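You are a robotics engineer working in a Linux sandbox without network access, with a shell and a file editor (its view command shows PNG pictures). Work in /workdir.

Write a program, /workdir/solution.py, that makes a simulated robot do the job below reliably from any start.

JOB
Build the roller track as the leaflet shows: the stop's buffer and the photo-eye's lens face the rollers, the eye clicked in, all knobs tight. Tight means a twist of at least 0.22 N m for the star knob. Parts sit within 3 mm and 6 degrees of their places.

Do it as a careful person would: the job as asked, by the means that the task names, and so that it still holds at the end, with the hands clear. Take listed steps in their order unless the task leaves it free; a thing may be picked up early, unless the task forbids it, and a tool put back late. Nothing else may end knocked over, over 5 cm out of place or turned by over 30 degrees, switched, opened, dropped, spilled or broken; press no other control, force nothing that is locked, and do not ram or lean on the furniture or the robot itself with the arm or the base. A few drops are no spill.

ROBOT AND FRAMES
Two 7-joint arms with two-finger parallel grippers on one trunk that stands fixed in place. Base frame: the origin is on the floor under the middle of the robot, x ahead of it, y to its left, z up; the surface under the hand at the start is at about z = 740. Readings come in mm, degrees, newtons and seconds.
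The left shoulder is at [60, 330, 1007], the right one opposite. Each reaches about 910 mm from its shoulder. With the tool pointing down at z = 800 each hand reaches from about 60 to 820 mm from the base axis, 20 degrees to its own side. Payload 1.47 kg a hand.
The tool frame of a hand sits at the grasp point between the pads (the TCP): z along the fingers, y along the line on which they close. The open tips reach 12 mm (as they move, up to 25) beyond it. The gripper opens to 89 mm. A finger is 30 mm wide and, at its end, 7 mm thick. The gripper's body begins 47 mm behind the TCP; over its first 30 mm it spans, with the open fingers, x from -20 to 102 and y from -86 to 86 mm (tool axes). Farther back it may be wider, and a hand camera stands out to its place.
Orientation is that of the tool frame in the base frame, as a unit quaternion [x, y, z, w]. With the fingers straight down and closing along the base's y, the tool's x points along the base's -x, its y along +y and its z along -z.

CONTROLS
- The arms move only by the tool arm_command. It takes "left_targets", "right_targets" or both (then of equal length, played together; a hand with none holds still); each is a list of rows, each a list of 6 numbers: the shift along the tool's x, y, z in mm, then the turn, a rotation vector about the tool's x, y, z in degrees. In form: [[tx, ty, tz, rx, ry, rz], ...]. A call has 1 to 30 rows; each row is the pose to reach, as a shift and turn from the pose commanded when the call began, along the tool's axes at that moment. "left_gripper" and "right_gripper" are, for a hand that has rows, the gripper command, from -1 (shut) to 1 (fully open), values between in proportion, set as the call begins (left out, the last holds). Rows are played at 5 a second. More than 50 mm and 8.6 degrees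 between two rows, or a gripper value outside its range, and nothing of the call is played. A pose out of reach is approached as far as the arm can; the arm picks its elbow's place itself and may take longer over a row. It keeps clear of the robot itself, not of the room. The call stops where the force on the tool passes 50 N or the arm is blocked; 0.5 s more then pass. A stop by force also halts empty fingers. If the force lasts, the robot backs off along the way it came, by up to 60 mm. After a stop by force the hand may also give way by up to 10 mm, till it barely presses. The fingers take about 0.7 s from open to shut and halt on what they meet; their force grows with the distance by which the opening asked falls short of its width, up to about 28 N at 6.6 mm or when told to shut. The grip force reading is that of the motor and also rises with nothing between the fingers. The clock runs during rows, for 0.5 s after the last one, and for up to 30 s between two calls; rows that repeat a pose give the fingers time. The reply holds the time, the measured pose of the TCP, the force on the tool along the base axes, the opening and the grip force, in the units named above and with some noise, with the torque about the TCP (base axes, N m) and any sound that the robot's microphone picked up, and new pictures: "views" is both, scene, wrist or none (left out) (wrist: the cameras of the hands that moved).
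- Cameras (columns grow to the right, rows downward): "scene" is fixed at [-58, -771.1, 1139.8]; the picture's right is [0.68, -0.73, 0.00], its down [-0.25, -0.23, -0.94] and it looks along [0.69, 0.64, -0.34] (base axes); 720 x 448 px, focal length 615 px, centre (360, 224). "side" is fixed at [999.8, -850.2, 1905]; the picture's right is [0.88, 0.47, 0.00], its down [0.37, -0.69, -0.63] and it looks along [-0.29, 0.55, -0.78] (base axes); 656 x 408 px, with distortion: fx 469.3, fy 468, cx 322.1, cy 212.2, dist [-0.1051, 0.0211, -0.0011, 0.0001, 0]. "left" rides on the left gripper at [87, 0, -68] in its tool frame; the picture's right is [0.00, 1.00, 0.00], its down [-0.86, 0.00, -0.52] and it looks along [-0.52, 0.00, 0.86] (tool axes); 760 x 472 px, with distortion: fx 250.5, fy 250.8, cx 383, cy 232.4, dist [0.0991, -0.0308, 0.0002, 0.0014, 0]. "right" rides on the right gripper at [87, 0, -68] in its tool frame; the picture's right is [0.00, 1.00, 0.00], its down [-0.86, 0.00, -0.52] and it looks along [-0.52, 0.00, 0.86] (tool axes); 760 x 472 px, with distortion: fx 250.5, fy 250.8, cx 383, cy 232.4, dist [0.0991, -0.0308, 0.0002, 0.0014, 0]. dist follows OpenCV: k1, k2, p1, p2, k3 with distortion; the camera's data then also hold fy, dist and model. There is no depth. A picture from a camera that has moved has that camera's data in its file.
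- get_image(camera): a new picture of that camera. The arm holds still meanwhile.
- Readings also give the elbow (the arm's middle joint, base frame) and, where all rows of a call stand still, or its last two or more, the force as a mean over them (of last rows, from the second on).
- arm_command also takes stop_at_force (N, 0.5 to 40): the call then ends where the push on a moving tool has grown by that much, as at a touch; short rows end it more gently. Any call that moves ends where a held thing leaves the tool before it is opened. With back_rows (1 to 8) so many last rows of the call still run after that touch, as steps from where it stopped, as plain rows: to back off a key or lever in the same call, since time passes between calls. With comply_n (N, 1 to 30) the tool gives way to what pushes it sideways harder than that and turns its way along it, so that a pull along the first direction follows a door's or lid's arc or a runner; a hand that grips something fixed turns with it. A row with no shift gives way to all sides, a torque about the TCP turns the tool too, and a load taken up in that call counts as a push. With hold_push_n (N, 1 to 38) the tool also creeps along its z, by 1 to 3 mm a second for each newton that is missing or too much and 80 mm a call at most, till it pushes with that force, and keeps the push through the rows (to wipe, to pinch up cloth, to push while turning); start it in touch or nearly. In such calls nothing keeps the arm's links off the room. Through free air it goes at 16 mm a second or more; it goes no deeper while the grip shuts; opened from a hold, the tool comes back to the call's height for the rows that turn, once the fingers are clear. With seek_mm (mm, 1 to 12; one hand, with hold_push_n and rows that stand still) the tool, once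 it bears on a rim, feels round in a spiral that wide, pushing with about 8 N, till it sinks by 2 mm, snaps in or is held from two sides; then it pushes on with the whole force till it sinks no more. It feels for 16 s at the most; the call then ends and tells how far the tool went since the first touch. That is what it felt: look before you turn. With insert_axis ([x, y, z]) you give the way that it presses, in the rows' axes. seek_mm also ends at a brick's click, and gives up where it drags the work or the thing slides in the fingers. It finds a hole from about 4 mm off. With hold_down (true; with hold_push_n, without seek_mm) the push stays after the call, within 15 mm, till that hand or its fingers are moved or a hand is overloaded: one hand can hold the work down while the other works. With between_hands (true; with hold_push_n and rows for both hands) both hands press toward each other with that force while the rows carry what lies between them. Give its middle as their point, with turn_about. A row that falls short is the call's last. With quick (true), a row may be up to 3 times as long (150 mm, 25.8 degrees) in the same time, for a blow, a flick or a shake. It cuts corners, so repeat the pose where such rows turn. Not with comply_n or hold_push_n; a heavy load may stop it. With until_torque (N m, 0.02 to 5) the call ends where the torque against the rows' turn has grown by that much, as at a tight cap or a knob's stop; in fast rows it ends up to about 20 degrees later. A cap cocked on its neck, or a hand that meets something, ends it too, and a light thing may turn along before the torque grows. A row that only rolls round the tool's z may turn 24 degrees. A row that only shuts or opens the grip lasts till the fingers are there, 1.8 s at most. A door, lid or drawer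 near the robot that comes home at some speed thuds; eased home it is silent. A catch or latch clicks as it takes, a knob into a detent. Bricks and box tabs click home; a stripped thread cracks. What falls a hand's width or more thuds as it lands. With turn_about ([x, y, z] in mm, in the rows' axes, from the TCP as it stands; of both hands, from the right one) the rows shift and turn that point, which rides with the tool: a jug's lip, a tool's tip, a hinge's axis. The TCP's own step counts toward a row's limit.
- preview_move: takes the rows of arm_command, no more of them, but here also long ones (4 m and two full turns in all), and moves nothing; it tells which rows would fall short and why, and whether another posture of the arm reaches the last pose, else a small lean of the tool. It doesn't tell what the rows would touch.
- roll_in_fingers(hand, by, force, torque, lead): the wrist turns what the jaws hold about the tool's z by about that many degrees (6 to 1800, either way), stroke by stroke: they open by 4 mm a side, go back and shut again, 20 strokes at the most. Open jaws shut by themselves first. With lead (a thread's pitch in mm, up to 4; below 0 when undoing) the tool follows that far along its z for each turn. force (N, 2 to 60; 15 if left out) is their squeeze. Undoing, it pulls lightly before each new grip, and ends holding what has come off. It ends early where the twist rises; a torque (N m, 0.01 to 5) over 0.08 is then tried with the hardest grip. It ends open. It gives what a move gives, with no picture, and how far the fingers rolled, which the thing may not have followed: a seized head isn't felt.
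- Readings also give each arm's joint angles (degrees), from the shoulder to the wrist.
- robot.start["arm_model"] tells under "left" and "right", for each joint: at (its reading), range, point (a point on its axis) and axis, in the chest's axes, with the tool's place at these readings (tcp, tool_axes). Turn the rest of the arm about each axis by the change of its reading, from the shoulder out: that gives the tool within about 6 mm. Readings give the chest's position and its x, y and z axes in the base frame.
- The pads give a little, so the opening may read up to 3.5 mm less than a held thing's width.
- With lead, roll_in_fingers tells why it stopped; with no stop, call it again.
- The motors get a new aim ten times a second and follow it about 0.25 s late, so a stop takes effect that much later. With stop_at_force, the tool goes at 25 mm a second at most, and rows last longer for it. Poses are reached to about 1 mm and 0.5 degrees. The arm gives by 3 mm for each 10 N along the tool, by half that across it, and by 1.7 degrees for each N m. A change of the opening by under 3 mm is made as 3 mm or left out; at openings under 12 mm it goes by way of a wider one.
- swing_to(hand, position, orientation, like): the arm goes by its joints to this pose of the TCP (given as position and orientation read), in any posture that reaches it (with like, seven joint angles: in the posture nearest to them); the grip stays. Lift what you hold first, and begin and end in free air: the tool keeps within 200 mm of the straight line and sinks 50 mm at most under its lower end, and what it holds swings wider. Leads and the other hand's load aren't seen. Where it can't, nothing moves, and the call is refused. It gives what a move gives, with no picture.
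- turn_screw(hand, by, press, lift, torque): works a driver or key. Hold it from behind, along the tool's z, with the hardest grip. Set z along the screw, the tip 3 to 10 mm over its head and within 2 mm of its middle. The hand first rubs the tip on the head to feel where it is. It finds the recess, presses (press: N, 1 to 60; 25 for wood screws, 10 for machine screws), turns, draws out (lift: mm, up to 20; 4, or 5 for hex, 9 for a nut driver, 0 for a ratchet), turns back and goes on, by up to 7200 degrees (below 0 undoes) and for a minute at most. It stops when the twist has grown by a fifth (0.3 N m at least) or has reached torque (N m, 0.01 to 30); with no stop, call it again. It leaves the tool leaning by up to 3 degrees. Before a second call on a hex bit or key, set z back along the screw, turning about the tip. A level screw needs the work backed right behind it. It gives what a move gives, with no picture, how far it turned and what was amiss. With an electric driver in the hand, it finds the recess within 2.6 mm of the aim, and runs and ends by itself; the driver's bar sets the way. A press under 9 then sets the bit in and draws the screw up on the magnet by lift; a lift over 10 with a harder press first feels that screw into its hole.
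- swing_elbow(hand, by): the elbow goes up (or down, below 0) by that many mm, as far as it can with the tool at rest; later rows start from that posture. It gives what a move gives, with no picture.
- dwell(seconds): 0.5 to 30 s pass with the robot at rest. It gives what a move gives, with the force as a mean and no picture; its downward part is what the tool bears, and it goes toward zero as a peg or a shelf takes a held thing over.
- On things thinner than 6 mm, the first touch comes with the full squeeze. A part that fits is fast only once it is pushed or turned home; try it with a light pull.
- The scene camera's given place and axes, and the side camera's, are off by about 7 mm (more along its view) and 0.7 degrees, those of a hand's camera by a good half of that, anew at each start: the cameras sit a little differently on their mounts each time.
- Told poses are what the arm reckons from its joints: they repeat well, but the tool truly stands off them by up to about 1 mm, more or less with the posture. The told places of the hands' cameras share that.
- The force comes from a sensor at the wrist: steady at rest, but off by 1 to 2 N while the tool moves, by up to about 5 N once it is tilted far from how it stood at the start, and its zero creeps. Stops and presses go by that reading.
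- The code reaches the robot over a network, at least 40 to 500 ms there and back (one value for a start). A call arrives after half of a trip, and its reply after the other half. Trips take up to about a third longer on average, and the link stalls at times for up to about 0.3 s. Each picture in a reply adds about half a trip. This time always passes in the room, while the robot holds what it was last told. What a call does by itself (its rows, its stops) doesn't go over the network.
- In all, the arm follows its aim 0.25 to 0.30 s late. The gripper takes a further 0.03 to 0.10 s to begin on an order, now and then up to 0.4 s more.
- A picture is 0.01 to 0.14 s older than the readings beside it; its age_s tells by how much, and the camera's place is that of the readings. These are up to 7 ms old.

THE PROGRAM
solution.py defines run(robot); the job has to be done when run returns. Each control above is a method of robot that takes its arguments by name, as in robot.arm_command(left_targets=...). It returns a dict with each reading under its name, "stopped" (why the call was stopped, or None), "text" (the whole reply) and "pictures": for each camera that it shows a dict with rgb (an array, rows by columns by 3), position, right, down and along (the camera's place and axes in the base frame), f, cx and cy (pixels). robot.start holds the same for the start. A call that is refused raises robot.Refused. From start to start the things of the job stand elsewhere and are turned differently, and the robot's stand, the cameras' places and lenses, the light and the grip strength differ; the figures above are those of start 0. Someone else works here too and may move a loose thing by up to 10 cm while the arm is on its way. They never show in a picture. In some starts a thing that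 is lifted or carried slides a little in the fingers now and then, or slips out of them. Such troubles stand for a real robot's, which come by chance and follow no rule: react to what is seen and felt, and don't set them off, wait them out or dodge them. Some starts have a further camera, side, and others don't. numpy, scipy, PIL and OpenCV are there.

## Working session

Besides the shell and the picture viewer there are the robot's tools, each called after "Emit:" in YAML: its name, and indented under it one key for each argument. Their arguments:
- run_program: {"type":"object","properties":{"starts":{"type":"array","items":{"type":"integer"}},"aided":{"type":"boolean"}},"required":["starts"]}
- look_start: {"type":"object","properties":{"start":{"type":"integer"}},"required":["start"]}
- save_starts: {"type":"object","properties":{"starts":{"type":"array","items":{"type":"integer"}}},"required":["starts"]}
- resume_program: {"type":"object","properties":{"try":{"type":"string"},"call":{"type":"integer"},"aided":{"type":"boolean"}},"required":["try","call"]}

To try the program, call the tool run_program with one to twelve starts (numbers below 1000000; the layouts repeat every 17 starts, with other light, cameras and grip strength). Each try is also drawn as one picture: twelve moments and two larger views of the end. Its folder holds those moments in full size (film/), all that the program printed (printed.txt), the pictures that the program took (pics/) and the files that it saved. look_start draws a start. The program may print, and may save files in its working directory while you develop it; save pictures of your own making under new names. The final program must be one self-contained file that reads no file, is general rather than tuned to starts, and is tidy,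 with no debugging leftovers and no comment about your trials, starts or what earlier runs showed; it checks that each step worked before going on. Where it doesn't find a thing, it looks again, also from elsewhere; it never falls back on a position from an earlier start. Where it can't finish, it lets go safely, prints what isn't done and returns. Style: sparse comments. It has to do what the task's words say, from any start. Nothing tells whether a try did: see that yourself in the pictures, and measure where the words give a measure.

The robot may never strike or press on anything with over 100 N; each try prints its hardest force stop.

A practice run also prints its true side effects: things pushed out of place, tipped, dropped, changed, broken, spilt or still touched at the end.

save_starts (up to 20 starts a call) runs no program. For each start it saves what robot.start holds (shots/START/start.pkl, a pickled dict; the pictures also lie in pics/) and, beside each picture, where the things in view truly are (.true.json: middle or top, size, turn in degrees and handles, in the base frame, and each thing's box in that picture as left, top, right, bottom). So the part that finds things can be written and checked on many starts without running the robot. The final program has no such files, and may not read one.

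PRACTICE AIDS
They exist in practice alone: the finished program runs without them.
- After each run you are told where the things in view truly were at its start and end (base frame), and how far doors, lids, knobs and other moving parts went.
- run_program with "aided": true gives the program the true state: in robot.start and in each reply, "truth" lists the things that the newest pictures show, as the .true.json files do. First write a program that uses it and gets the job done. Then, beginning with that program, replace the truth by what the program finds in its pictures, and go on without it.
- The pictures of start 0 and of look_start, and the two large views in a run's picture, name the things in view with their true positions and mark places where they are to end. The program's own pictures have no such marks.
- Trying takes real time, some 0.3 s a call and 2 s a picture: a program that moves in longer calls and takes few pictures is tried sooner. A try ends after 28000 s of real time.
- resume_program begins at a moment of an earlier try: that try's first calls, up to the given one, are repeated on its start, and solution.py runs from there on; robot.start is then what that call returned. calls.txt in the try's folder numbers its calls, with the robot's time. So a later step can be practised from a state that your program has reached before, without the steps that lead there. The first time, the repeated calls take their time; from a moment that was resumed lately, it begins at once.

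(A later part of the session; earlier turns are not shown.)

```bash
cd /workdir && ls -la . src dev && wc -l src/*.py && cat src/a*.py src/b*.py
```

```text
.:
total 120
drwxr-xr-x 10 agent agent  4096 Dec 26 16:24 .
drwxr-xr-x 22 root  root   4096 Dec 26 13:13 ..
drwxr-xr-x  2 agent agent  4096 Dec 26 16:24 dev
drwxr-xr-x  2 agent agent  4096 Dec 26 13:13 pics
drwxr-xr-x 35 agent agent  4096 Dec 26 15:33 runs
drwxr-xr-x 19 agent agent  4096 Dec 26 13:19 shots
-rw-r--r--  1 agent agent 80179 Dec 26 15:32 solution.py
drwxr-xr-x  2 agent agent  4096 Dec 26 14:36 src
drwxr-xr-x  2 agent agent  4096 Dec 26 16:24 src_012
drwxr-xr-x  3 agent agent  4096 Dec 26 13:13 start0
drwxr-xr-x  2 agent agent  4096 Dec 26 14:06 v

dev:
total 308
drwxr-xr-x  2 agent agent  4096 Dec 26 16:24 .
drwxr-xr-x 10 agent agent  4096 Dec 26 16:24 ..
-rw-r--r--  1 agent agent   925 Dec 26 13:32 D1.pkl
-rw-r--r--  1 agent agent  2334 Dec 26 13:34 D2.pkl
-rw-r--r--  1 agent agent   930 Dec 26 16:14 at.py
-rw-r--r--  1 agent agent   624 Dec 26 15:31 build.py
-rw-r--r--  1 agent agent  2008 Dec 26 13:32 cal1.py
-rw-r--r--  1 agent agent  4053 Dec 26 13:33 cal2.py
-rw-r--r--  1 agent agent  6033 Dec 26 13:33 calib.py
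-rw-r--r--  1 agent agent 27841 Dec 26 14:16 det.pkl
-rw-r--r--  1 agent agent 27336 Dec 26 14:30 det2.pkl
-rw-r--r--  1 agent agent  1377 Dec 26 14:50 dfit.py
-rw-r--r--  1 agent agent  5126 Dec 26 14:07 dims.py
-rw-r--r--  1 agent agent  1131 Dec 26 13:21 e1.py
-rw-r--r--  1 agent agent  2653 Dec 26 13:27 e2.py
-rw-r--r--  1 agent agent  1729 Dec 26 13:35 e3.py
-rw-r--r--  1 agent agent  1205 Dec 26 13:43 e4.py
-rw-r--r--  1 agent agent  1092 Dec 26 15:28 e5.py
-rw-r--r--  1 agent agent  1542 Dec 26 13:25 geo.py
-rw-r--r--  1 agent agent  2068 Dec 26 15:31 head.py
-rw-r--r--  1 agent agent  1174 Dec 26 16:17 inh.py
-rw-r--r--  1 agent agent  1175 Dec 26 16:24 inh2.py
-rw-r--r--  1 agent agent  1408 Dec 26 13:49 lay.py
-rw-r--r--  1 agent agent   503 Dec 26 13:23 mont.py
-rw-r--r--  1 agent agent  1210 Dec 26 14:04 off.py
-rw-r--r--  1 agent agent   450 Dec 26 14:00 pics.py
-rw-r--r--  1 agent agent 32721 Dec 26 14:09 prep.pkl
-rw-r--r--  1 agent agent  2160 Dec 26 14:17 prep.py
-rw-r--r--  1 agent agent   982 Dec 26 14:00 rec.py
-rw-r--r--  1 agent agent  1609 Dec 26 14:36 simplan.py
-rw-r--r--  1 agent agent 81806 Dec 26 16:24 sol.py
-rw-r--r--  1 agent agent  1477 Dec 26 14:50 t.py
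-rw-r--r--  1 agent agent  1302 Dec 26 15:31 tail.py
-rw-r--r--  1 agent agent   925 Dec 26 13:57 x1.py
-rw-r--r--  1 agent agent   471 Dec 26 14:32 x2.py
-rw-r--r--  1 agent agent   841 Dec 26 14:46 x3.py
-rw-r--r--  1 agent agent  2378 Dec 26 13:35 xlib.py

src:
total 100
drwxr-xr-x  2 agent agent  4096 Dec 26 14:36 .
drwxr-xr-x 10 agent agent  4096 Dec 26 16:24 ..
-rw-r--r--  1 agent agent  2179 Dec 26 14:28 a_geometry.py
-rw-r--r--  1 agent agent 14385 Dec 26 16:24 b_parts.py
-rw-r--r--  1 agent agent 18752 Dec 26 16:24 c_vision.py
-rw-r--r--  1 agent agent  8505 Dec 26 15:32 d_arm.py
-rw-r--r--  1 agent agent  6550 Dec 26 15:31 e_plan.py
-rw-r--r--  1 agent agent 29367 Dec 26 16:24 f_job.py
   99 src/a_geometry.py
  308 src/b_parts.py
  355 src/c_vision.py
  169 src/d_arm.py
  115 src/e_plan.py
  601 src/f_job.py
 1647 total
"""Builds the roller track with two arms, guided by the hand cameras and the wrist forces.

Lengths are in mm, angles in degrees, and poses are 4 x 4 matrices in the base frame.
"""
from collections import namedtuple
from functools import lru_cache
from itertools import product

import cv2
import numpy as np
from scipy.spatial.transform import Rotation

BENCH = 740.0
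X, Y, Z = np.eye(3)
DOWN = np.diag([-1.0, 1.0, -1.0, 1.0])


class Setback(Exception):
    """A step did not work and may be tried again."""


# ---------------------------------------------------------------- poses

def shift(*offset):
    pose = np.eye(4)
    pose[:3, 3] = np.hstack(offset)
    return pose


def turn(rotvec):
    pose = np.eye(4)
    pose[:3, :3] = Rotation.from_rotvec(rotvec, degrees=True).as_matrix()
    return pose


def rotvec_of(pose):
    return Rotation.from_matrix(pose[:3, :3]).as_rotvec(degrees=True)


def about(point, motion):
    return shift(point) @ motion @ shift(-np.asarray(point))


def inv(pose):
    return np.linalg.inv(pose)


def apply(pose, points):
    return points @ pose[:3, :3].T + pose[:3, 3]


def norm(v):
    return np.linalg.norm(v, axis=-1)


def unit(v):
    return v / np.maximum(norm(v), 1e-9)[..., None]


def dot(a, b):
    return np.sum(a * b, axis=-1)


def wrap(angle):
    return (angle + 180) % 360 - 180


def bearing(v):
    return np.degrees(np.arctan2(v[..., 1], v[..., 0]))


def angle_about(axis, a, b):
    return np.degrees(np.arctan2(dot(np.cross(a, b), axis), dot(a, b)))


def tilt_between(a, b):
    """The smallest rotation vector that takes direction a to direction b."""
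    axis = unit(np.cross(a, b))
    return axis * angle_about(axis, a, b)


def lean_and_yaw(tool):
    lean = tilt_between(-Z, tool[:3, 2])
    return lean, bearing((turn(-lean) @ tool @ DOWN)[:3, 0])


def tool_pose(position, yaw, lean=0.0):
    """The camera looks along yaw and rises as the tool leans."""
    return shift(position) @ turn(Z * yaw) @ turn(Y * lean) @ DOWN


def raised(pose, height):
    return shift(0, 0, height) @ pose


def blend(a, b, share):
    return shift((b - a)[:3, 3] * share) @ a @ turn(rotvec_of(inv(a) @ b) * share)


# ---------------------------------------------------------------- shapes

def spread(a, b, step):
    count = max(1, int(6 * np.sqrt(norm(b - a)) / step))
    return a + np.outer((np.arange(count) + 0.5) / count, b - a), np.tile(unit(b - a), (count, 1))


def circle(centre, axis, radius, count):
    angle = np.arange(count)[:, None] * 2 * np.pi / count
    a, b = np.roll(axis, 1), np.roll(axis, 2)
    return centre + radius * (np.cos(angle) * a + np.sin(angle) * b), np.cos(angle) * b - np.sin(angle) * a


class Shape:
    """Boxes and round rods, with points along the edges that a camera can see."""

    def __init__(self, step=3.0):
        self.step = step
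        self.boxes, self.rods, self.solids, self.edges = [], [], [], []

    def line(self, a, b):
        self.edges.append(spread(np.array(a, float), np.array(b, float), self.step))

    def ring(self, centre, axis, radius):
        self.edges.append(circle(np.array(centre), axis, radius, max(10, int(6.3 * radius / self.step))))

    def box(self, xs, ys, zs, outlined=True):
        corners = np.array(list(product(xs, ys, zs)), float)
        self.boxes.append((corners.min(0), corners.max(0)))
        sides = [(a, b) for a, b in product(corners, corners) if np.sum(a != b) == 1 and np.sum(b - a) > 0]
        self.solids.append(np.vstack([corners] + [np.linspace(a, b, int(norm(b - a) / 15) + 2)[1:-1] for a, b in sides]))
        if outlined:
            for a, b in sides:
                self.line(a, b)

    def rod(self, centre, axis, radius, span, rims=(0, 1), outlined=True):
        ends = [np.array(centre) + axis * t for t in span]
        self.rods.append((ends, axis, radius, outlined))
        self.solids.append(np.vstack([circle(end, axis, radius, 16)[0] for end in ends]))
        for i in rims:
            self.ring(ends[i], axis, radius)

    def cloud(self):
        return np.vstack(self.solids)

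    def outline(self, eye):
        edges = list(self.edges)
        for (a, b), axis, radius, outlined in self.rods:
            toward = (eye - a) * (1 - axis)
            if outlined and norm(toward) > 1.05 * radius:
                share = radius / norm(toward)
                for side in (-1, 1):
                    rim = radius * (share * unit(toward) + side * np.sqrt(1 - share ** 2) * np.cross(axis, unit(toward)))
                    edges.append(spread(a + rim, b + rim, self.step))
        return np.vstack([e[0] for e in edges]), np.vstack([e[1] for e in edges])

    def hides(self, points, eye, margin):
        """Which points the shape, grown by the margin, hides from the eye."""
        ray = eye - points
        ray[np.abs(ray) < 1e-6] = 1e-6
        hidden = np.zeros(len(points), bool)
        for low, high in self.boxes:
            a, b = (low - margin - points) / ray, (high + margin - points) / ray
            hidden |= np.maximum(np.minimum(a, b).max(1), 0) < np.maximum(a, b).min(1)
        for (low, high), axis, radius, _ in self.rods:
            start, way = (points - low) * (1 - axis), ray * (1 - axis)
            middle = -dot(start, way) / dot(way, way)
            half = np.sqrt(np.maximum(middle ** 2 - (dot(start, start) - (radius + margin) ** 2) / dot(way, way), 0))
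            a, b = ((low - points) @ axis - margin) / (ray @ axis), ((high - points) @ axis + margin) / (ray @ axis)
            hidden |= (np.maximum(np.maximum(middle - half, np.minimum(a, b)), 0)
                       < np.minimum(middle + half, np.maximum(a, b)))
        return hidden


def tip_length(width):
    """How far the fingertips reach beyond the tool's centre."""
    return np.sqrt(55 ** 2 - (width / 2 - 8.9) ** 2) - 31.0


def hand_shape(width):
    """The parts of the hand that its own camera sees."""
    shape, tip, inner = Shape(), tip_length(width), width / 2
    for side in (-1, 1):
        shape.box((-15, 15), (side * inner, side * (inner + 7)), (tip - 14, tip), False)
        shape.box((-15, 15), (side * inner, side * (inner + 12)), (tip - 38, tip - 14), False)
        shape.box((-16, 16), (side * (inner + 2), side * (inner + 22)), (tip - 56, tip - 38), False)
        shape.box((-18, 18), (side * max(inner / 2, 8), side * (inner + 38)), (-100, tip - 56), False)
    shape.box((-20, 60), (-36, 36), (-100, -59), False)
    return shape


# Along the track x runs toward the stop and y toward the photo-eye; z is up from the bench.
SLOTS, STOP_SLOT = (-140.0, -80.0, -20.0, 40.0, 100.0), 152.0
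STUDS = ((-110.0, 90.0), (70.0, 90.0), (-110.0, -90.0), (70.0, -90.0))
PLATE_TOP, STUD_TOP = 61.8, 125.0
SOCKET, SOCKET_FLOOR, SOCKET_TOP = (118.0, 126.8), 50.5, 60.5


def frame_shape():
    shape = Shape(4.0)
    notches = [(x, 4.4, 12.1) for x in SLOTS] + [(STOP_SLOT, 5.4, 23.0)]
    for side in (-1, 1):
        ys, left = (side * 80.1, side * 100.2), -170.0
        profile = [(left, 6.8), (left, PLATE_TOP)]
        for x, half, depth in notches:
            shape.box((left, x - half), ys, (6.8, PLATE_TOP), False)
            shape.box((x - half - 1, x + half + 1), ys, (6.8, PLATE_TOP - depth), False)
            profile += [(x - half, PLATE_TOP), (x - half, PLATE_TOP - depth),
                        (x + half, PLATE_TOP - depth), (x + half, PLATE_TOP)]
            left = x + half
        shape.box((left, 170), ys, (6.8, PLATE_TOP), False)
        profile += [(170, PLATE_TOP), (170, 6.8)]
        for (x, z), (next_x, next_z) in zip(profile, profile[1:] + profile[:1]):
            shape.line((x, ys[0], z), (x, ys[1], z))
            for y in ys:
                shape.line((x, y, z), (next_x, y, next_z))
    for x, y in STUDS:
        shape.rod((x, y, 0), Z, 3.6, (PLATE_TOP, 112), ())
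        shape.rod((x, y, 0), Z, 4.0, (112, STUD_TOP), (1,))
    for x, _ in STUDS[:2]:
        shape.box((x - 12, x + 12), (-80, 80), (8, 22.7))
    x, y = SOCKET
    shape.box((x - 14, x + 14), (100, y + 19), (40, SOCKET_TOP), False)
    return shape


def roller_shape():
    shape = Shape()
    shape.rod((0, 0, 0), Y, 19.05, (-75.1, 75.1))
    shape.rod((0, 0, 0), Y, 15.6, (-78.5, 78.5), (0, 1), False)
    shape.rod((0, 0, 0), Y, 3.5, (-98.8, -78.5), (0,))
    shape.rod((0, 0, 0), Y, 3.5, (78.5, 98.8), (1,))
    return shape


def stop_shape():
    shape = Shape()
    shape.box((-9, 9), (-78.5, 78.5), (0, 66))
    shape.box((-14.8, -9), (-67.5, 67.5), (46.5, 63.8))
    for side in (-1, 1):
        shape.box((-5, 5), (side * 78.5, side * 100), (13.2, 50.2))
    return shape


def eye_shape():
    shape = Shape(2.0)
    shape.box((-10, 10), (-15, 15), (0, 46))
    return shape


def spacer_shape():
    shape = Shape(1.5)
    shape.rod((0, 0, 0), Z, 10.0, (-16, 16))
    for z in (-16, 16):
        shape.ring((0, 0, z), Z, 4.2)
    return shape


def rail_shape():
    shape = Shape()
    shape.box((-135, 135), (-13, 13), (-9, 9))
    for x, z in product((-90, 90), (-9, 9)):
        shape.edges.append(circle(np.array([x, 0, z]), Z, 4.25, 24))
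    return shape


def knob_shape():
    shape = Shape(1.5)
    shape.rod((0, 0, 0), Z, 10.5, (0, 17.5), (0,))
    shape.rod((0, 0, 0), Z, 15.5, (17.5, 27.5), (), False)
    angle = np.arange(70) * 2 * np.pi / 70
    radius = 17.7 + 1.6 * np.cos(7 * angle)
    rim = np.c_[radius * np.cos(angle), radius * np.sin(angle), 0 * angle]
    for z in (17.5, 27.5):
        shape.edges.append((rim + Z * z, unit(np.roll(rim, -1, 0) - np.roll(rim, 1, 0))))
    for x, y, _ in rim[::10] * 0.78:
        shape.rod((x, y, 0), Z, 3.9, (17.5, 27.5), (), False)
    return shape


def rack_shape():
    shape = Shape(6.0)
    shape.box((-150, 150), (-81, 81), (0, 6))
    for side in (-1, 1):
        shape.box((-150, 150), (side * 81, side * 93), (0, 36))
    return shape


def leaflet_shape():
    shape = Shape(6.0)
    shape.box((0, 200), (-210, 210), (0, 6), False)
    for step in range(10):
        shape.box((15 * step + 7, 160), (-210, 210), (6 + 26 * step, 32 + 26 * step), False)
    shape.line((0, -210, 6), (0, 210, 6))
    for y in (-210, 210):
        shape.line((0, y, 6), (149, y, 263))
    return shape


# ---------------------------------------------------------------- parts

# Where on the pads a part is taken: offset across the finger, depth from its tip, and cost.
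PAD_SPOTS = ((0, 19, 0.0), (0, 13, 0.3), (0, 8, 1.0), (0, 4, 2.0), (0, 1.5, 3.5), (8, 11, 1.8), (8, 5, 2.7), (-8, 5, 2.7))
LEANS = (-30, -15, 0, 8, 15, 22, 30, 37, 45, 52, 60)


def grasps(point, yaws, width, best_lean=0, leans=(-15, 45), cost=0.0, turned=(0, 0, 0), centre=(0, 0, 0)):
    """Tool poses in a part's frame: from above it, leaning about the line on which the fingers close."""
    return [(about(centre, turn(turned)) @ tool_pose(point, yaw, lean) @ shift(x, 0, depth - tip_length(width)), width,
             cost + extra + ((lean - best_lean) / 28) ** 2 + max(-lean, 0) / 30)
            for yaw, lean, (x, depth, extra) in product(yaws, LEANS, PAD_SPOTS) if leans[0] <= lean <= leans[1]]


class Kind:
    """A sort of thing on the bench.

    rests: the ways it may lie, the usual one first. twins: turns that leave it the same.
    yaws: the range in which to look for it. guesses: placings that its colours cannot tell apart.
    marks: dark spots that tell its flips apart. entry: the height over its seat at which it first
    meets the frame. caught: the height from which it would drop into its seat.
    brink: a tilt from which it falls the right way up."""

    def __init__(self, name, count, shape, colour, rests=((0, 0, 0),), holds=(), twins=(np.eye(4),), axis=None,
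                 yaws=(0, 180), guesses=(np.eye(4),), height=None, marks=(), flips=(), entry=0, caught=0, brink=None):
        self.name, self.count, self.shape, self.colour = name, count, shape, colour
        self.axis, self.yaws, self.guesses, self.height, self.marks = axis, yaws, guesses, height, marks
        self.entry, self.caught = entry, caught
        self.cloud = shape.cloud()
        self.middle = (self.cloud.min(0) + self.cloud.max(0)) / 2
        size = np.ptp(self.cloud, axis=0)
        self.length = (size > 150) * (size == size.max()) * 1.0
        self.rests = [self.resting(turn(rest)) for rest in rests]
        self.brink = brink and self.resting(turn(brink))
        self.twins, self.flips = (np.array([about(self.middle * Z, t) for t in turns]) for turns in (twins, flips))
        self.grasps, self.widths, self.costs = map(np.array, zip(*holds)) if holds else ([], [], [])

    def resting(self, pose):
        """The pose, shifted onto the bench at the origin."""
        return shift(-apply(pose, self.middle)[:2], BENCH - apply(pose, self.cloud)[:, 2].min()) @ pose


def spins(axis, step, flips=(0,)):
    return [turn(X * flip) @ turn(axis * angle) for flip in flips for angle in range(0, 360, step)]


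def roller_kind(name, count, colour):
    holds = [g for y in (0, -20, 20) for g in grasps((0, y, 2), [90], 38, 12, cost=abs(y) / 8)]
    kind = Kind(name, count, roller_shape(), colour, holds=holds, twins=spins(Y, 10, (0, 180)), axis=Y, entry=24, caught=7)
    kind.rests.append(raised(kind.rests[0], 11))
    return kind


def eye_grasps():
    holds = grasps((0, 0, 36), (90, 270), 20, 15)
    for x in (0, -3, 3):
        holds += grasps((x, 0, 36), (0, 180), 30, 15, (-30, 60), abs(x) / 6)
    for angle, (yaws, width) in product((-90, 90), (((0, 180), 30), ((90, 270), 46))):
        holds += grasps((0, 0, 26), yaws, width, 0, (0, 60), 0, Y * angle, (0, 0, 23))
    return holds


FRAME = Kind("track frame", 1, frame_shape(), "blue", yaws=(-180, 0), height=PLATE_TOP,
             guesses=[turn(Z * yaw) @ shift(x, 0, 0) for yaw in (0, 180) for x in (0, -60, 60)])
FRAME.rests = [shift(0, 0, BENCH)]
RACK = Kind("roller rack", 1, rack_shape(), "wood")
LEAFLET = Kind("leaflet", 1, leaflet_shape(), "pale", yaws=(-40, 40), height=20,
               guesses=[shift(12, y, 0) for y in range(-100, 101, 25)])
STEEL, RUBBER = roller_kind("steel roller", 4, "grey"), roller_kind("rubber roller", 1, "red")
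STOP = Kind("end stop", 1, stop_shape(), "yellow", [(0, 0, 0), (0, 90, 0), (0, -96, 0)], entry=36, caught=10,
            guesses=spins(Z, 180), flips=spins(Z, 180),
            marks=[((-14.8, y, 55), (-9, y, 28), -X, (0, 12, 4), 1.0) for y in (-40, 0, 40)],
            holds=[g for y in (0, -25, 25) for g in grasps((-2.9, y, 55), (90, 270), 23.8, 10, cost=abs(y) / 8)])
EYE = Kind("photo-eye", 1, eye_shape(), "orange", [(0, 90, 0), (0, 0, 0), (90, 0, 0)], eye_grasps(), entry=10, caught=6.5,
           flips=spins(Z, 180, (0, 180)),
           marks=[((0, -15, 33.7), (0, -15, 12.3), -Y, (3, 0, 4), 1.0), ((0, -5.5, 46), (0, 10.5, 46), Z, (0.8, 0.8, 0), 0.7)])
SPACER = Kind("spacer", 4, spacer_shape(), "grey", [(0, 0, 0), (90, 0, 0)], axis=Z, entry=63, caught=20,
              twins=spins(Z, 15, (0, 180)),
              holds=grasps((0, 0, 8), [0], 20, 20, (-30, 60)) + grasps((0, 0, 3), [0], 32, 0, (0, 30), 1, X * 90))
RAIL = Kind("guide rail", 2, rail_shape(), "pale", [(0, 0, 0), (90, 0, 0)], entry=31, caught=10, brink=(44, 0, 0),
            twins=spins(Z, 180, (0, 180)),
            holds=[g for x in (0, -20, 20) for g in grasps((x, 0, 2.5), [0], 26, 8, cost=abs(x) / 8)]
            + grasps((0, 0, 5), [0], 18, 0, (0, 30), 0, X * 90))
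KNOB = Kind("star knob", 4, knob_shape(), "dark", [(0, 0, 0), (63, 0, 0), (180, 0, 0)], axis=Z, entry=5.8, caught=3,
            twins=spins(Z, 15), guesses=[turn(Z * yaw) for yaw in (0, 17, 34)], brink=(90, 0, 0),
            holds=grasps((0, 0, 22), [0], 37.3, 8, (-30, 60))
            + grasps((0, 0, 10), [0], 37.3, 30, (30, 60), 0, X * 180, (0, 0, 15)))
PARTS = (RUBBER, STEEL, STOP, RAIL, EYE, KNOB, SPACER)

KNOB_START, KNOB_TIGHT = 119.2, 112.0
STEPS = ([(RUBBER if x == SLOTS[1] else STEEL, shift(x, 0, 53.3)) for x in SLOTS[::-1]]
         + [(STOP, shift(STOP_SLOT, 0, 25.7)), (EYE, shift(SOCKET, SOCKET_FLOOR))]
         + [(SPACER, shift(stud, 78)) for stud in STUDS]
         + [(RAIL, shift(-20, y, 103)) for y in (90, -90)]
         + [(KNOB, shift(stud, KNOB_START)) for stud in STUDS])


class Body:
    """step and seat: where it is mounted, if it is; wariness: extra cost of grasps that went wrong."""

    def __init__(self, kind, pose):
        self.kind, self.pose = kind, pose
        self.step, self.seat, self.oriented = None, None, not kind.marks
        self.wariness = np.zeros((2, len(kind.grasps)))

    def middle(self):
        return apply(self.pose, self.kind.middle)
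```

```bash
cd /workdir && cat src/c*.py
```

```text
# ---------------------------------------------------------------- pictures

CAMERA_PLACE = np.array([87.0, 0.0, -68.0])
COLOURS = {
    "bench": lambda g, b, light: (np.abs(g) < 0.08) & (np.abs(b) < 0.05),
    "blue": lambda g, b, light: b > 0.28,
    "red": lambda g, b, light: (g < -0.7) & (b > -0.14),
    "yellow": lambda g, b, light: (g > -0.55) & (b < -0.5),
    "orange": lambda g, b, light: (g < -0.48) & (b < -0.1) & (light - g > 0.8),
    "wood": lambda g, b, light: (g < -0.36) & (g > -0.85) & (b < -0.05) & (b > -0.6),
    "grey": lambda g, b, light: (g > -0.42) & (b > -0.03) & (b < 0.28) & (b - 0.5 * g > 0.075),
    "pale": lambda g, b, light: (g > -0.42) & (g < -0.12) & (np.abs(b - 0.05) < 0.18) & (light > 0.12),
    "dark": lambda g, b, light: (g > -0.42) & (b > 0) & (b < 0.28) & (b - 0.5 * g > 0.11) & (light < 0.4),
}


def paint(canvas, points, value):
    cv2.fillConvexPoly(canvas, cv2.convexHull(np.round(points * 4).astype(np.int32)), value, shift=2)


def grown(image, radius):
    return cv2.dilate(image, cv2.getStructuringElement(cv2.MORPH_ELLIPSE, (2 * radius + 1,) * 2))


def sample(image, points, method=cv2.INTER_NEAREST):
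    points = np.atleast_3d(points.T).T.astype(np.float32)
    return cv2.remap(image, points[..., 0], points[..., 1], method)


class View:
    """One picture of a hand camera, freed of its distortion."""

    def __init__(self, arm, picture):
        self.arm, self.tool, self.width = arm, arm.pose, arm.width
        self.told = shift(apply(arm.pose, CAMERA_PLACE))
        self.told[:3, :3] = np.c_[picture["right"], picture["down"], picture["along"]]
        f, cx, cy = picture["f"], picture["cx"], picture["cy"]
        lens = np.array([[f, 0, cx], [0, picture.get("fy", f), cy], [0, 0, 1]])
        self.lens = np.array([[1.06 * f, 0, cx], [0, 1.06 * f, cy], [0, 0, 1]])
        rows, columns = picture["rgb"].shape[:2]
        us, vs = cv2.initUndistortRectifyMap(lens, np.array(picture.get("dist", np.zeros(5))), None,
                                             self.lens, (columns, rows), cv2.CV_32F)
        self.rgb = cv2.remap(picture["rgb"], us, vs, cv2.INTER_CUBIC)
        self.inside = (us > 2) & (us < columns - 3) & (vs > 2) & (vs < rows - 3)
        self.inside[[0, 1, -2, -1]] = self.inside[:, [0, 1, -2, -1]] = False
        self.place(10)
        self.tones, self.masks = self.against_bench(), {}

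    def place(self, margin=4):
        """Takes over the arm's camera calibration and masks out the hand."""
        self.pose = self.told @ self.arm.mount
        hand = self.silhouette(hand_shape(self.width), self.tool)
        self.open = (self.inside & (grown(hand, margin) == 0)).astype(np.uint8)

    def against_bench(self):
        """Greenness, blueness and brightness of each pixel, compared with the bench top."""
        red, green, blue = cv2.split(np.log(cv2.GaussianBlur(self.rgb.astype(np.float32), (0, 0), 0.8) + 4))
        tones = np.stack([green - red, blue - green, np.maximum(np.maximum(red, green), blue)], axis=-1)
        bench = (tones[..., 0] > 0.17) & (np.abs(tones[..., 1] + 0.04) < 0.1) & (self.open > 0)
        if bench.sum() > 5000:
            self.arm.bench_tone = np.median(tones[bench], axis=0)
        return (tones - self.arm.bench_tone).astype(np.float16)

    def coloured(self, colour):
        if colour not in self.masks:
            self.masks[colour] = COLOURS[colour](*np.moveaxis(self.tones.astype(np.float32), -1, 0)).astype(np.uint8)
        return self.masks[colour]

    def project(self, points):
        local = (points - self.pose[:3, 3]) @ self.pose[:3, :3]
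        return (local / np.maximum(local[..., 2:], 1)) @ self.lens[:2].T

    def sees(self, points):
        return sample(self.open, self.project(points))[0] > 0

    def silhouette(self, shape, pose):
        canvas = np.zeros(self.inside.shape, np.uint8)
        for solid in shape.solids:
            points = apply(pose, solid)
            points = points[(points - self.pose[:3, 3]) @ self.pose[:3, 2] > 8]
            if len(points) > 2:
                paint(canvas, self.project(points), 1)
        return canvas

    def visible_edges(self, body, others):
        eye = self.pose[:3, 3]
        own_eye = apply(inv(body.pose), eye)
        points, tangents = body.kind.shape.outline(own_eye)
        shown = self.sees(apply(body.pose, points))
        shown[shown] = ~body.kind.shape.hides(points[shown], own_eye, -0.3)
        points, tangents = apply(body.pose, points[shown]), tangents[shown] @ body.pose[:3, :3].T
        across = np.cross(unit(points - eye), tangents)
        shown = norm(across) > 0.35
        for other in others:
            if other is not body and shown.any():
                back = inv(other.pose)
                shown[shown] = ~other.kind.shape.hides(apply(back, points[shown]), apply(back, eye), 1.2)
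        return points[shown], tangents[shown], unit(across[shown])

    def match(self, body, others, reach):
        """Model edge points, their pixel gradients, and the offset and strength of the nearest image edge."""
        points, tangents, across = self.visible_edges(body, others)
        if not len(points):
            return points, across, np.zeros(0), np.zeros(0)
        pixels = self.project(points)
        along = unit(self.project(points + 0.1 * tangents) - pixels)
        normal = along[:, ::-1] * [-1, 1]
        gradient = across * dot(self.project(points + 0.1 * across) - pixels, normal)[:, None] * 10
        steps = np.arange(-reach - 1.5, reach + 1.6, 0.5)
        line = pixels[:, None] + steps[:, None] * normal[:, None]
        profile = sum(sample(self.rgb, line + k * along[:, None], cv2.INTER_LINEAR).astype(np.float32)
                      for k in (-1, 0, 1)) / 3
        edge = norm(profile[:, 2:] - profile[:, :-2])
        peak = (edge[:, 1:-1] >= edge[:, 2:]) & (edge[:, 1:-1] >= edge[:, :-2])
        merit = np.sqrt(edge[:, 1:-1]) * peak * np.exp(-0.5 * (steps[2:-2] / (0.6 * reach)) ** 2)
        if reach > 4:
            own = sample(self.coloured(body.kind.colour), line).astype(np.float32)
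            merit *= 0.4 + np.abs(cv2.Sobel(cv2.blur(own, (5, 1)), -1, 1, 0, ksize=1))[:, 2:-2] * 2.5
        best = merit.argmax(1)
        before, top, after = (edge[np.arange(len(best)), best + k] for k in range(3))
        offset = steps[2:-2][best] + 0.25 * (before - after) / np.minimum(before - 2 * top + after, -1e-3)
        return points, gradient, np.clip(offset, -reach, reach), np.clip((top - 4) / 8, 0, 1) * (merit.max(1) > 0)


def motion_columns(points, gradient, centre, axes):
    return np.c_[gradient @ axes, np.radians(np.cross(points - centre, gradient)) @ axes]


def robust_step(jacobian, offset, weight, sigma, so_far, reach):
    step = np.zeros(len(sigma))
    for _ in range(6):
        w = 0.5 * weight / (1 + ((offset - jacobian @ step) / (0.25 * reach)) ** 2)
        step = np.linalg.solve(jacobian.T @ (jacobian * w[:, None]) + np.diag(1 / sigma ** 2),
                               jacobian.T @ (w * offset) - so_far / sigma ** 2)
    return step


def fit(body, views, others, sigma, reaches=(6, 4, 2.5, 2), axes=np.eye(3)):
    """Moves the body onto the image edges; gives the share of its edge points found there."""
    so_far, score = np.zeros(6), 0.0
    for reach in reaches:
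        points, gradient, offset, weight = map(np.concatenate, zip(*[v.match(body, others, reach) for v in views]))
        if len(points) < 12:
            return 0.0
        centre = body.middle()
        jacobian = motion_columns(points, gradient, centre, axes)
        trust = min(1.0, 40 * len(views) / len(points))
        step = robust_step(jacobian, offset, trust * weight, np.array(sigma, float), so_far, reach)
        so_far += step
        body.pose = shift(axes @ step[:3]) @ about(centre, turn(axes @ step[3:])) @ body.pose
        score = np.mean(weight * np.exp(-0.5 * (offset - jacobian @ step) ** 2))
    return score


def levelled(pose):
    return shift(pose[:2, 3], BENCH) @ turn(Z * bearing(pose[:, 0]))


def calibrate(frame, views, others, reaches):
    """Finds the frame and the true mounting of the cameras together."""
    arms = list(dict.fromkeys(view.arm for view in views))
    frame.pose = levelled(frame.pose)
    first = 6 + 6 * len(arms)
    sigma = np.r_[20, 20, 0.05, 0.005, 0.005, 5, np.tile([8, 8, 8, 0.7, 0.7, 0.7], len(arms)), [0.4] * 3 * len(views)]
    total = np.zeros(len(sigma))
    for reach in reaches:
        rows = []
        for i, view in enumerate(views):
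            points, gradient, offset, weight = view.match(frame, others, reach)
            jacobian, column = np.zeros((len(points), len(sigma))), 6 + 6 * arms.index(view.arm)
            jacobian[:, :6] = motion_columns(points, gradient, frame.pose[:3, 3], np.eye(3))
            jacobian[:, column:column + 6] = -motion_columns(points, gradient, view.pose[:3, 3], view.pose[:3, :3])
            jacobian[:, first + 3 * i:first + 3 * i + 3] = -gradient
            rows.append((jacobian, offset, weight))
        jacobian, offset, weight = map(np.concatenate, zip(*rows))
        step = robust_step(jacobian, offset, weight, sigma, total, reach)
        total += step
        frame.pose = shift(step[:3]) @ about(frame.pose[:3, 3], turn(step[3:6])) @ frame.pose
        for arm, change in zip(arms, step[6:first].reshape(-1, 6)):
            arm.mount = arm.mount @ shift(change[:3]) @ turn(change[3:])
        for view, slack in zip(views, total[first:].reshape(-1, 3)):
            view.pose = shift(slack) @ view.told @ view.arm.mount
    log("calibrated", total[6:first], np.std(total[first:].reshape(-1, 3), 0))  # dev
    for view in views:
        view.place()
    return np.mean(weight * np.exp(-0.5 * (offset - jacobian @ step) ** 2))


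# ---------------------------------------------------------------- finding things

WORK_AREA = (np.array([210.0, -720.0]), np.array([1110.0, 720.0]))
CELL = 3.0


def plan_view(views, masks, area, height):
    """From +1 where the views show the mask at that height to -1 where they show something else."""
    xs, ys = np.meshgrid(*[np.arange(low, high, CELL) for low, high in zip(*area)])
    points = np.stack([xs, ys, np.full(xs.shape, height)], axis=-1)
    total, weights = np.zeros(xs.shape), np.full(xs.shape, 0.02)
    for view, mask in zip(views, masks):
        ray = unit(points - view.pose[:3, 3])
        value = sample(mask, view.project(points), cv2.INTER_LINEAR)
        weight = ray[..., 2] ** 2 * (ray @ view.pose[:3, 2] > 0.2)
        total += weight * value
        weights += weight * np.abs(value)
    return (total / weights).astype(np.float32)


def stencil(kind, pose, height):
    """+1 spread over the part's section at that height and -1 over a band around it."""
    half = int(norm(apply(pose, kind.cloud)[:, :2]).max() / CELL) + 5
    inside = np.zeros((2 * half + 1,) * 2, np.uint8)
    for solid in kind.shape.solids:
        points = apply(pose, solid)
        if points[:, 2].min() < height < points[:, 2].max():
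            paint(inside, points[:, :2] / CELL + half, 1)
    band = grown(inside, 3) - grown(inside, 1)
    return (inside / max(inside.sum(), 1) - band / max(band.sum(), 1)).astype(np.float32)


def hunches(kind, rest, views, masks, area, most):
    """Placings of the resting part at which the colours suggest it."""
    points = apply(rest, kind.cloud)
    low = points[:, 2].min()
    levels = [low + share * (kind.height or np.ptp(points[:, 2])) for share in (0.25, 0.88)]
    plans = [plan_view(views, masks, area, level) for level in levels]
    upright = kind.axis is not None and abs(rest[2, :3] @ kind.axis) > 0.99
    step = np.clip(400 / np.ptp(points[:, :2], axis=0).max(), 2, 15)
    yaws = [0] if upright else np.arange(*(kind.yaws if rest[2, 2] > 0.8 else (0, 360)), step)
    best, best_yaw = np.full(plans[0].shape, -1.0, np.float32), np.zeros(plans[0].shape)
    for yaw in yaws:
        response = sum(cv2.filter2D(plan, -1, stencil(kind, turn(Z * yaw) @ rest, level),
                                    borderType=cv2.BORDER_CONSTANT) for plan, level in zip(plans, levels)) / 4
        best_yaw[response > best] = yaw
        best = np.maximum(best, response)
    rows, columns = np.nonzero((best == grown(best, 5)) & (best > 0.22))
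    return [(best[r, c], shift(area[0] + CELL * np.array([c, r]), 0) @ turn(Z * best_yaw[r, c]))
            for r, c in sorted(zip(rows, columns), key=lambda cell: -best[cell])[:most]]


def nearest_views(views, point, count=4):
    seeing = [view for view in views if view.sees(point + 12 * np.array([X, Y, -X, -Y])).sum() > 1]
    return sorted(seeing, key=lambda view: norm(view.pose[:3, 3] - point))[:count]


def resting_slack(kind=None):
    return [8, 8, 3, 1.5, 1.5, 8] if kind in (STEEL, RUBBER) else [8, 8, 0.2, 0.1, 0.1, 10]


def colour_masks(kind, views, known):
    """+1 for the part's colour, -1 for others, and 0 where the hand or a known thing is."""
    masks = []
    for view in views:
        free = view.open.copy()
        for body in known:
            if body.kind is not RACK:
                free[view.silhouette(body.kind.shape, body.pose) > 0] = 0
        masks.append(np.where(view.coloured(kind.colour), 1, -1).astype(np.float32) * free)
    return masks


def find(kind, views, known, wanted, area=WORK_AREA, rests=None):
    """The most likely bodies of a kind among what the known ones leave unexplained."""
    masks, candidates = colour_masks(kind, views, known), []
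    large = kind in (FRAME, LEAFLET, RACK)
    for rest in kind.rests if rests is None else rests:
        for hunch, place in hunches(kind, rest, views, masks, area, 1 if large else wanted + 2):
            near = views if large else nearest_views(views, apply(place @ rest, kind.middle))
            for guess in kind.guesses if near else ():
                body = Body(kind, place @ guess @ rest)
                score = fit(body, near, known, resting_slack(kind), (20, 12, 6, 3) if large else (8, 5, 3, 2))
                log("   ?", kind.name, body.middle(), "hunch", hunch, "fit", score)  # dev
                if score > 0.42 and score + hunch > 0.85:
                    candidates.append((score + 0.5 * hunch, body))
    found = []
    for _, body in sorted(candidates, key=lambda c: -c[0]):
        if len(found) < wanted and not any(overlap(body, other) for other in known + found):
            found.append(body)
    return found


def refit(body, views, others, sigma, axes=np.eye(3), reaches=(10, 6, 4, 2.5, 2), slides=(0, -9, 9)):
    """As fit, but from several beginnings; a round part keeps its spin."""
    kind, start, middle, trials = body.kind, body.pose, body.middle(), []
    for guess in kind.guesses if kind is KNOB else [shift(s * kind.length) for s in slides[:3 if kind.length.any() else 1]]:
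        body.pose = start @ guess
        trials.append((fit(body, views, others, sigma, reaches, axes), body.pose))
    score, body.pose = max(trials, key=lambda trial: trial[0])
    if kind.axis is not None:
        tilt = tilt_between(start[:3, :3] @ kind.axis, body.pose[:3, :3] @ kind.axis)
        body.pose = shift(body.middle() - middle) @ about(middle, turn(tilt)) @ start
    body.pose = raised(body.pose, max(BENCH - apply(body.pose, kind.cloud)[:, 2].min(), 0))
    return score


def fit_in_hand(body, view, pad):
    """Finds a held part: it may sit firm, have sunk, or have slewed about the pads as well."""
    kind, nominal, closing = body.kind, body.pose, view.tool[:3, 1]
    level = unit(np.cross(closing, Z))
    axes, spin = np.c_[level, closing, np.cross(level, closing)], 12 if kind is KNOB else 0.5
    tries = [(0, 0, 0, (1, 0.5, 1.2, 0.4, 1.5, spin), 0)]
    tries += [(0, drop, 0, (0.9, 0.5, 4, 0.4, 1.5, spin), 0.04) for drop in (3, 8, 14)]
    tries += [(along, drop, angle, (4, 0.5, 4, 0.5, 6, spin), 0.1) for along, drop, angle in
              product((0, -8, 8) if kind.length.any() else (0,), (0, 6, 12), (0, -9, 9, -20, 20, -32, 32))]
    best = -np.inf, 0, nominal
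    for along, drop, angle, slack, handicap in tries:
        if best[0] > 0.86 - handicap:
            break
        body.pose = start = shift(axes @ [along, 0, -drop]) @ about(pad, turn(closing * angle)) @ nominal
        score = refit(body, [view], [], slack, axes, (8, 4, 2.5, 2), (0,))
        moved = np.r_[(body.middle() - apply(start, kind.middle)) @ axes, rotvec_of(body.pose @ inv(start)) @ axes]
        merit = score - handicap - abs(angle) / 400 - 0.015 * np.sum((moved / slack) ** 2)
        best = max(best, (merit, score, body.pose), key=lambda trial: trial[0])
        log("   ? hand", (along, drop, angle), score, merit, moved)  # dev
    body.pose = best[2]
    return best[1]


def bench_outline(views):
    plan = plan_view(views, [(view.coloured("bench") * 2.0 - 1).astype(np.float32) * view.open for view in views],
                     WORK_AREA, BENCH)
    rows, columns = np.nonzero(cv2.erode((plan > 0.5).astype(np.uint8), np.ones((7, 7))))
    return cv2.convexHull(np.float32(WORK_AREA[0] + CELL * np.c_[columns, rows]))[:, 0]


def overlap(a, b):
    local = apply(inv(b.pose), a.middle())
    return any(np.all((local > solid.min(0) - 4) & (local < solid.max(0) + 4)) for solid in b.kind.shape.solids)


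def orient(body, views, others):
    """Flips the model so that its dark marks lie where they are seen; tells if that is sure."""
    options = []
    for flip in body.kind.flips:
        pose, support = body.pose @ flip, 0.0
        for (spot, plain, normal, size, dark), view in product(body.kind.marks, views):
            patch = np.array(list(product((-1, 0, 1), repeat=3))) * size
            points = apply(pose, np.vstack([spot + patch, plain + patch]))
            camera = view.pose[:3, 3]
            facing = unit(camera - points[13]) @ pose[:3, :3] @ normal
            sharp = facing * min(max(size), 4) ** 0.5 * 250 / norm(camera - points[13])
            if sharp > 0.55 and view.sees(points).all() and not any(
                    b.kind.shape.hides(apply(inv(b.pose), points), apply(inv(b.pose), camera), 1).any()
                    for b in others if b is not body):
                green = sample(view.rgb, view.project(points), cv2.INTER_LINEAR)[0, :, 1] + 4.0
                contrast = np.log(green[27:].mean() / green[:27].mean()) / dark
                support += min(sharp, 1.5) * (np.clip(contrast, -0.5, 1) - 0.35)
        options.append((support, pose))
    options.sort(key=lambda option: -option[0])
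    log("  support", body.kind.name, np.array([o[0] for o in options]), rotvec_of(inv(body.pose) @ options[0][1]).round())  # dev
    lead = options[0][0] - options[1][0]
    if lead > 0:
        body.pose = options[0][1]
    return lead > 0.4 and (options[0][0] > 0.3 or len(options) == 2)
```

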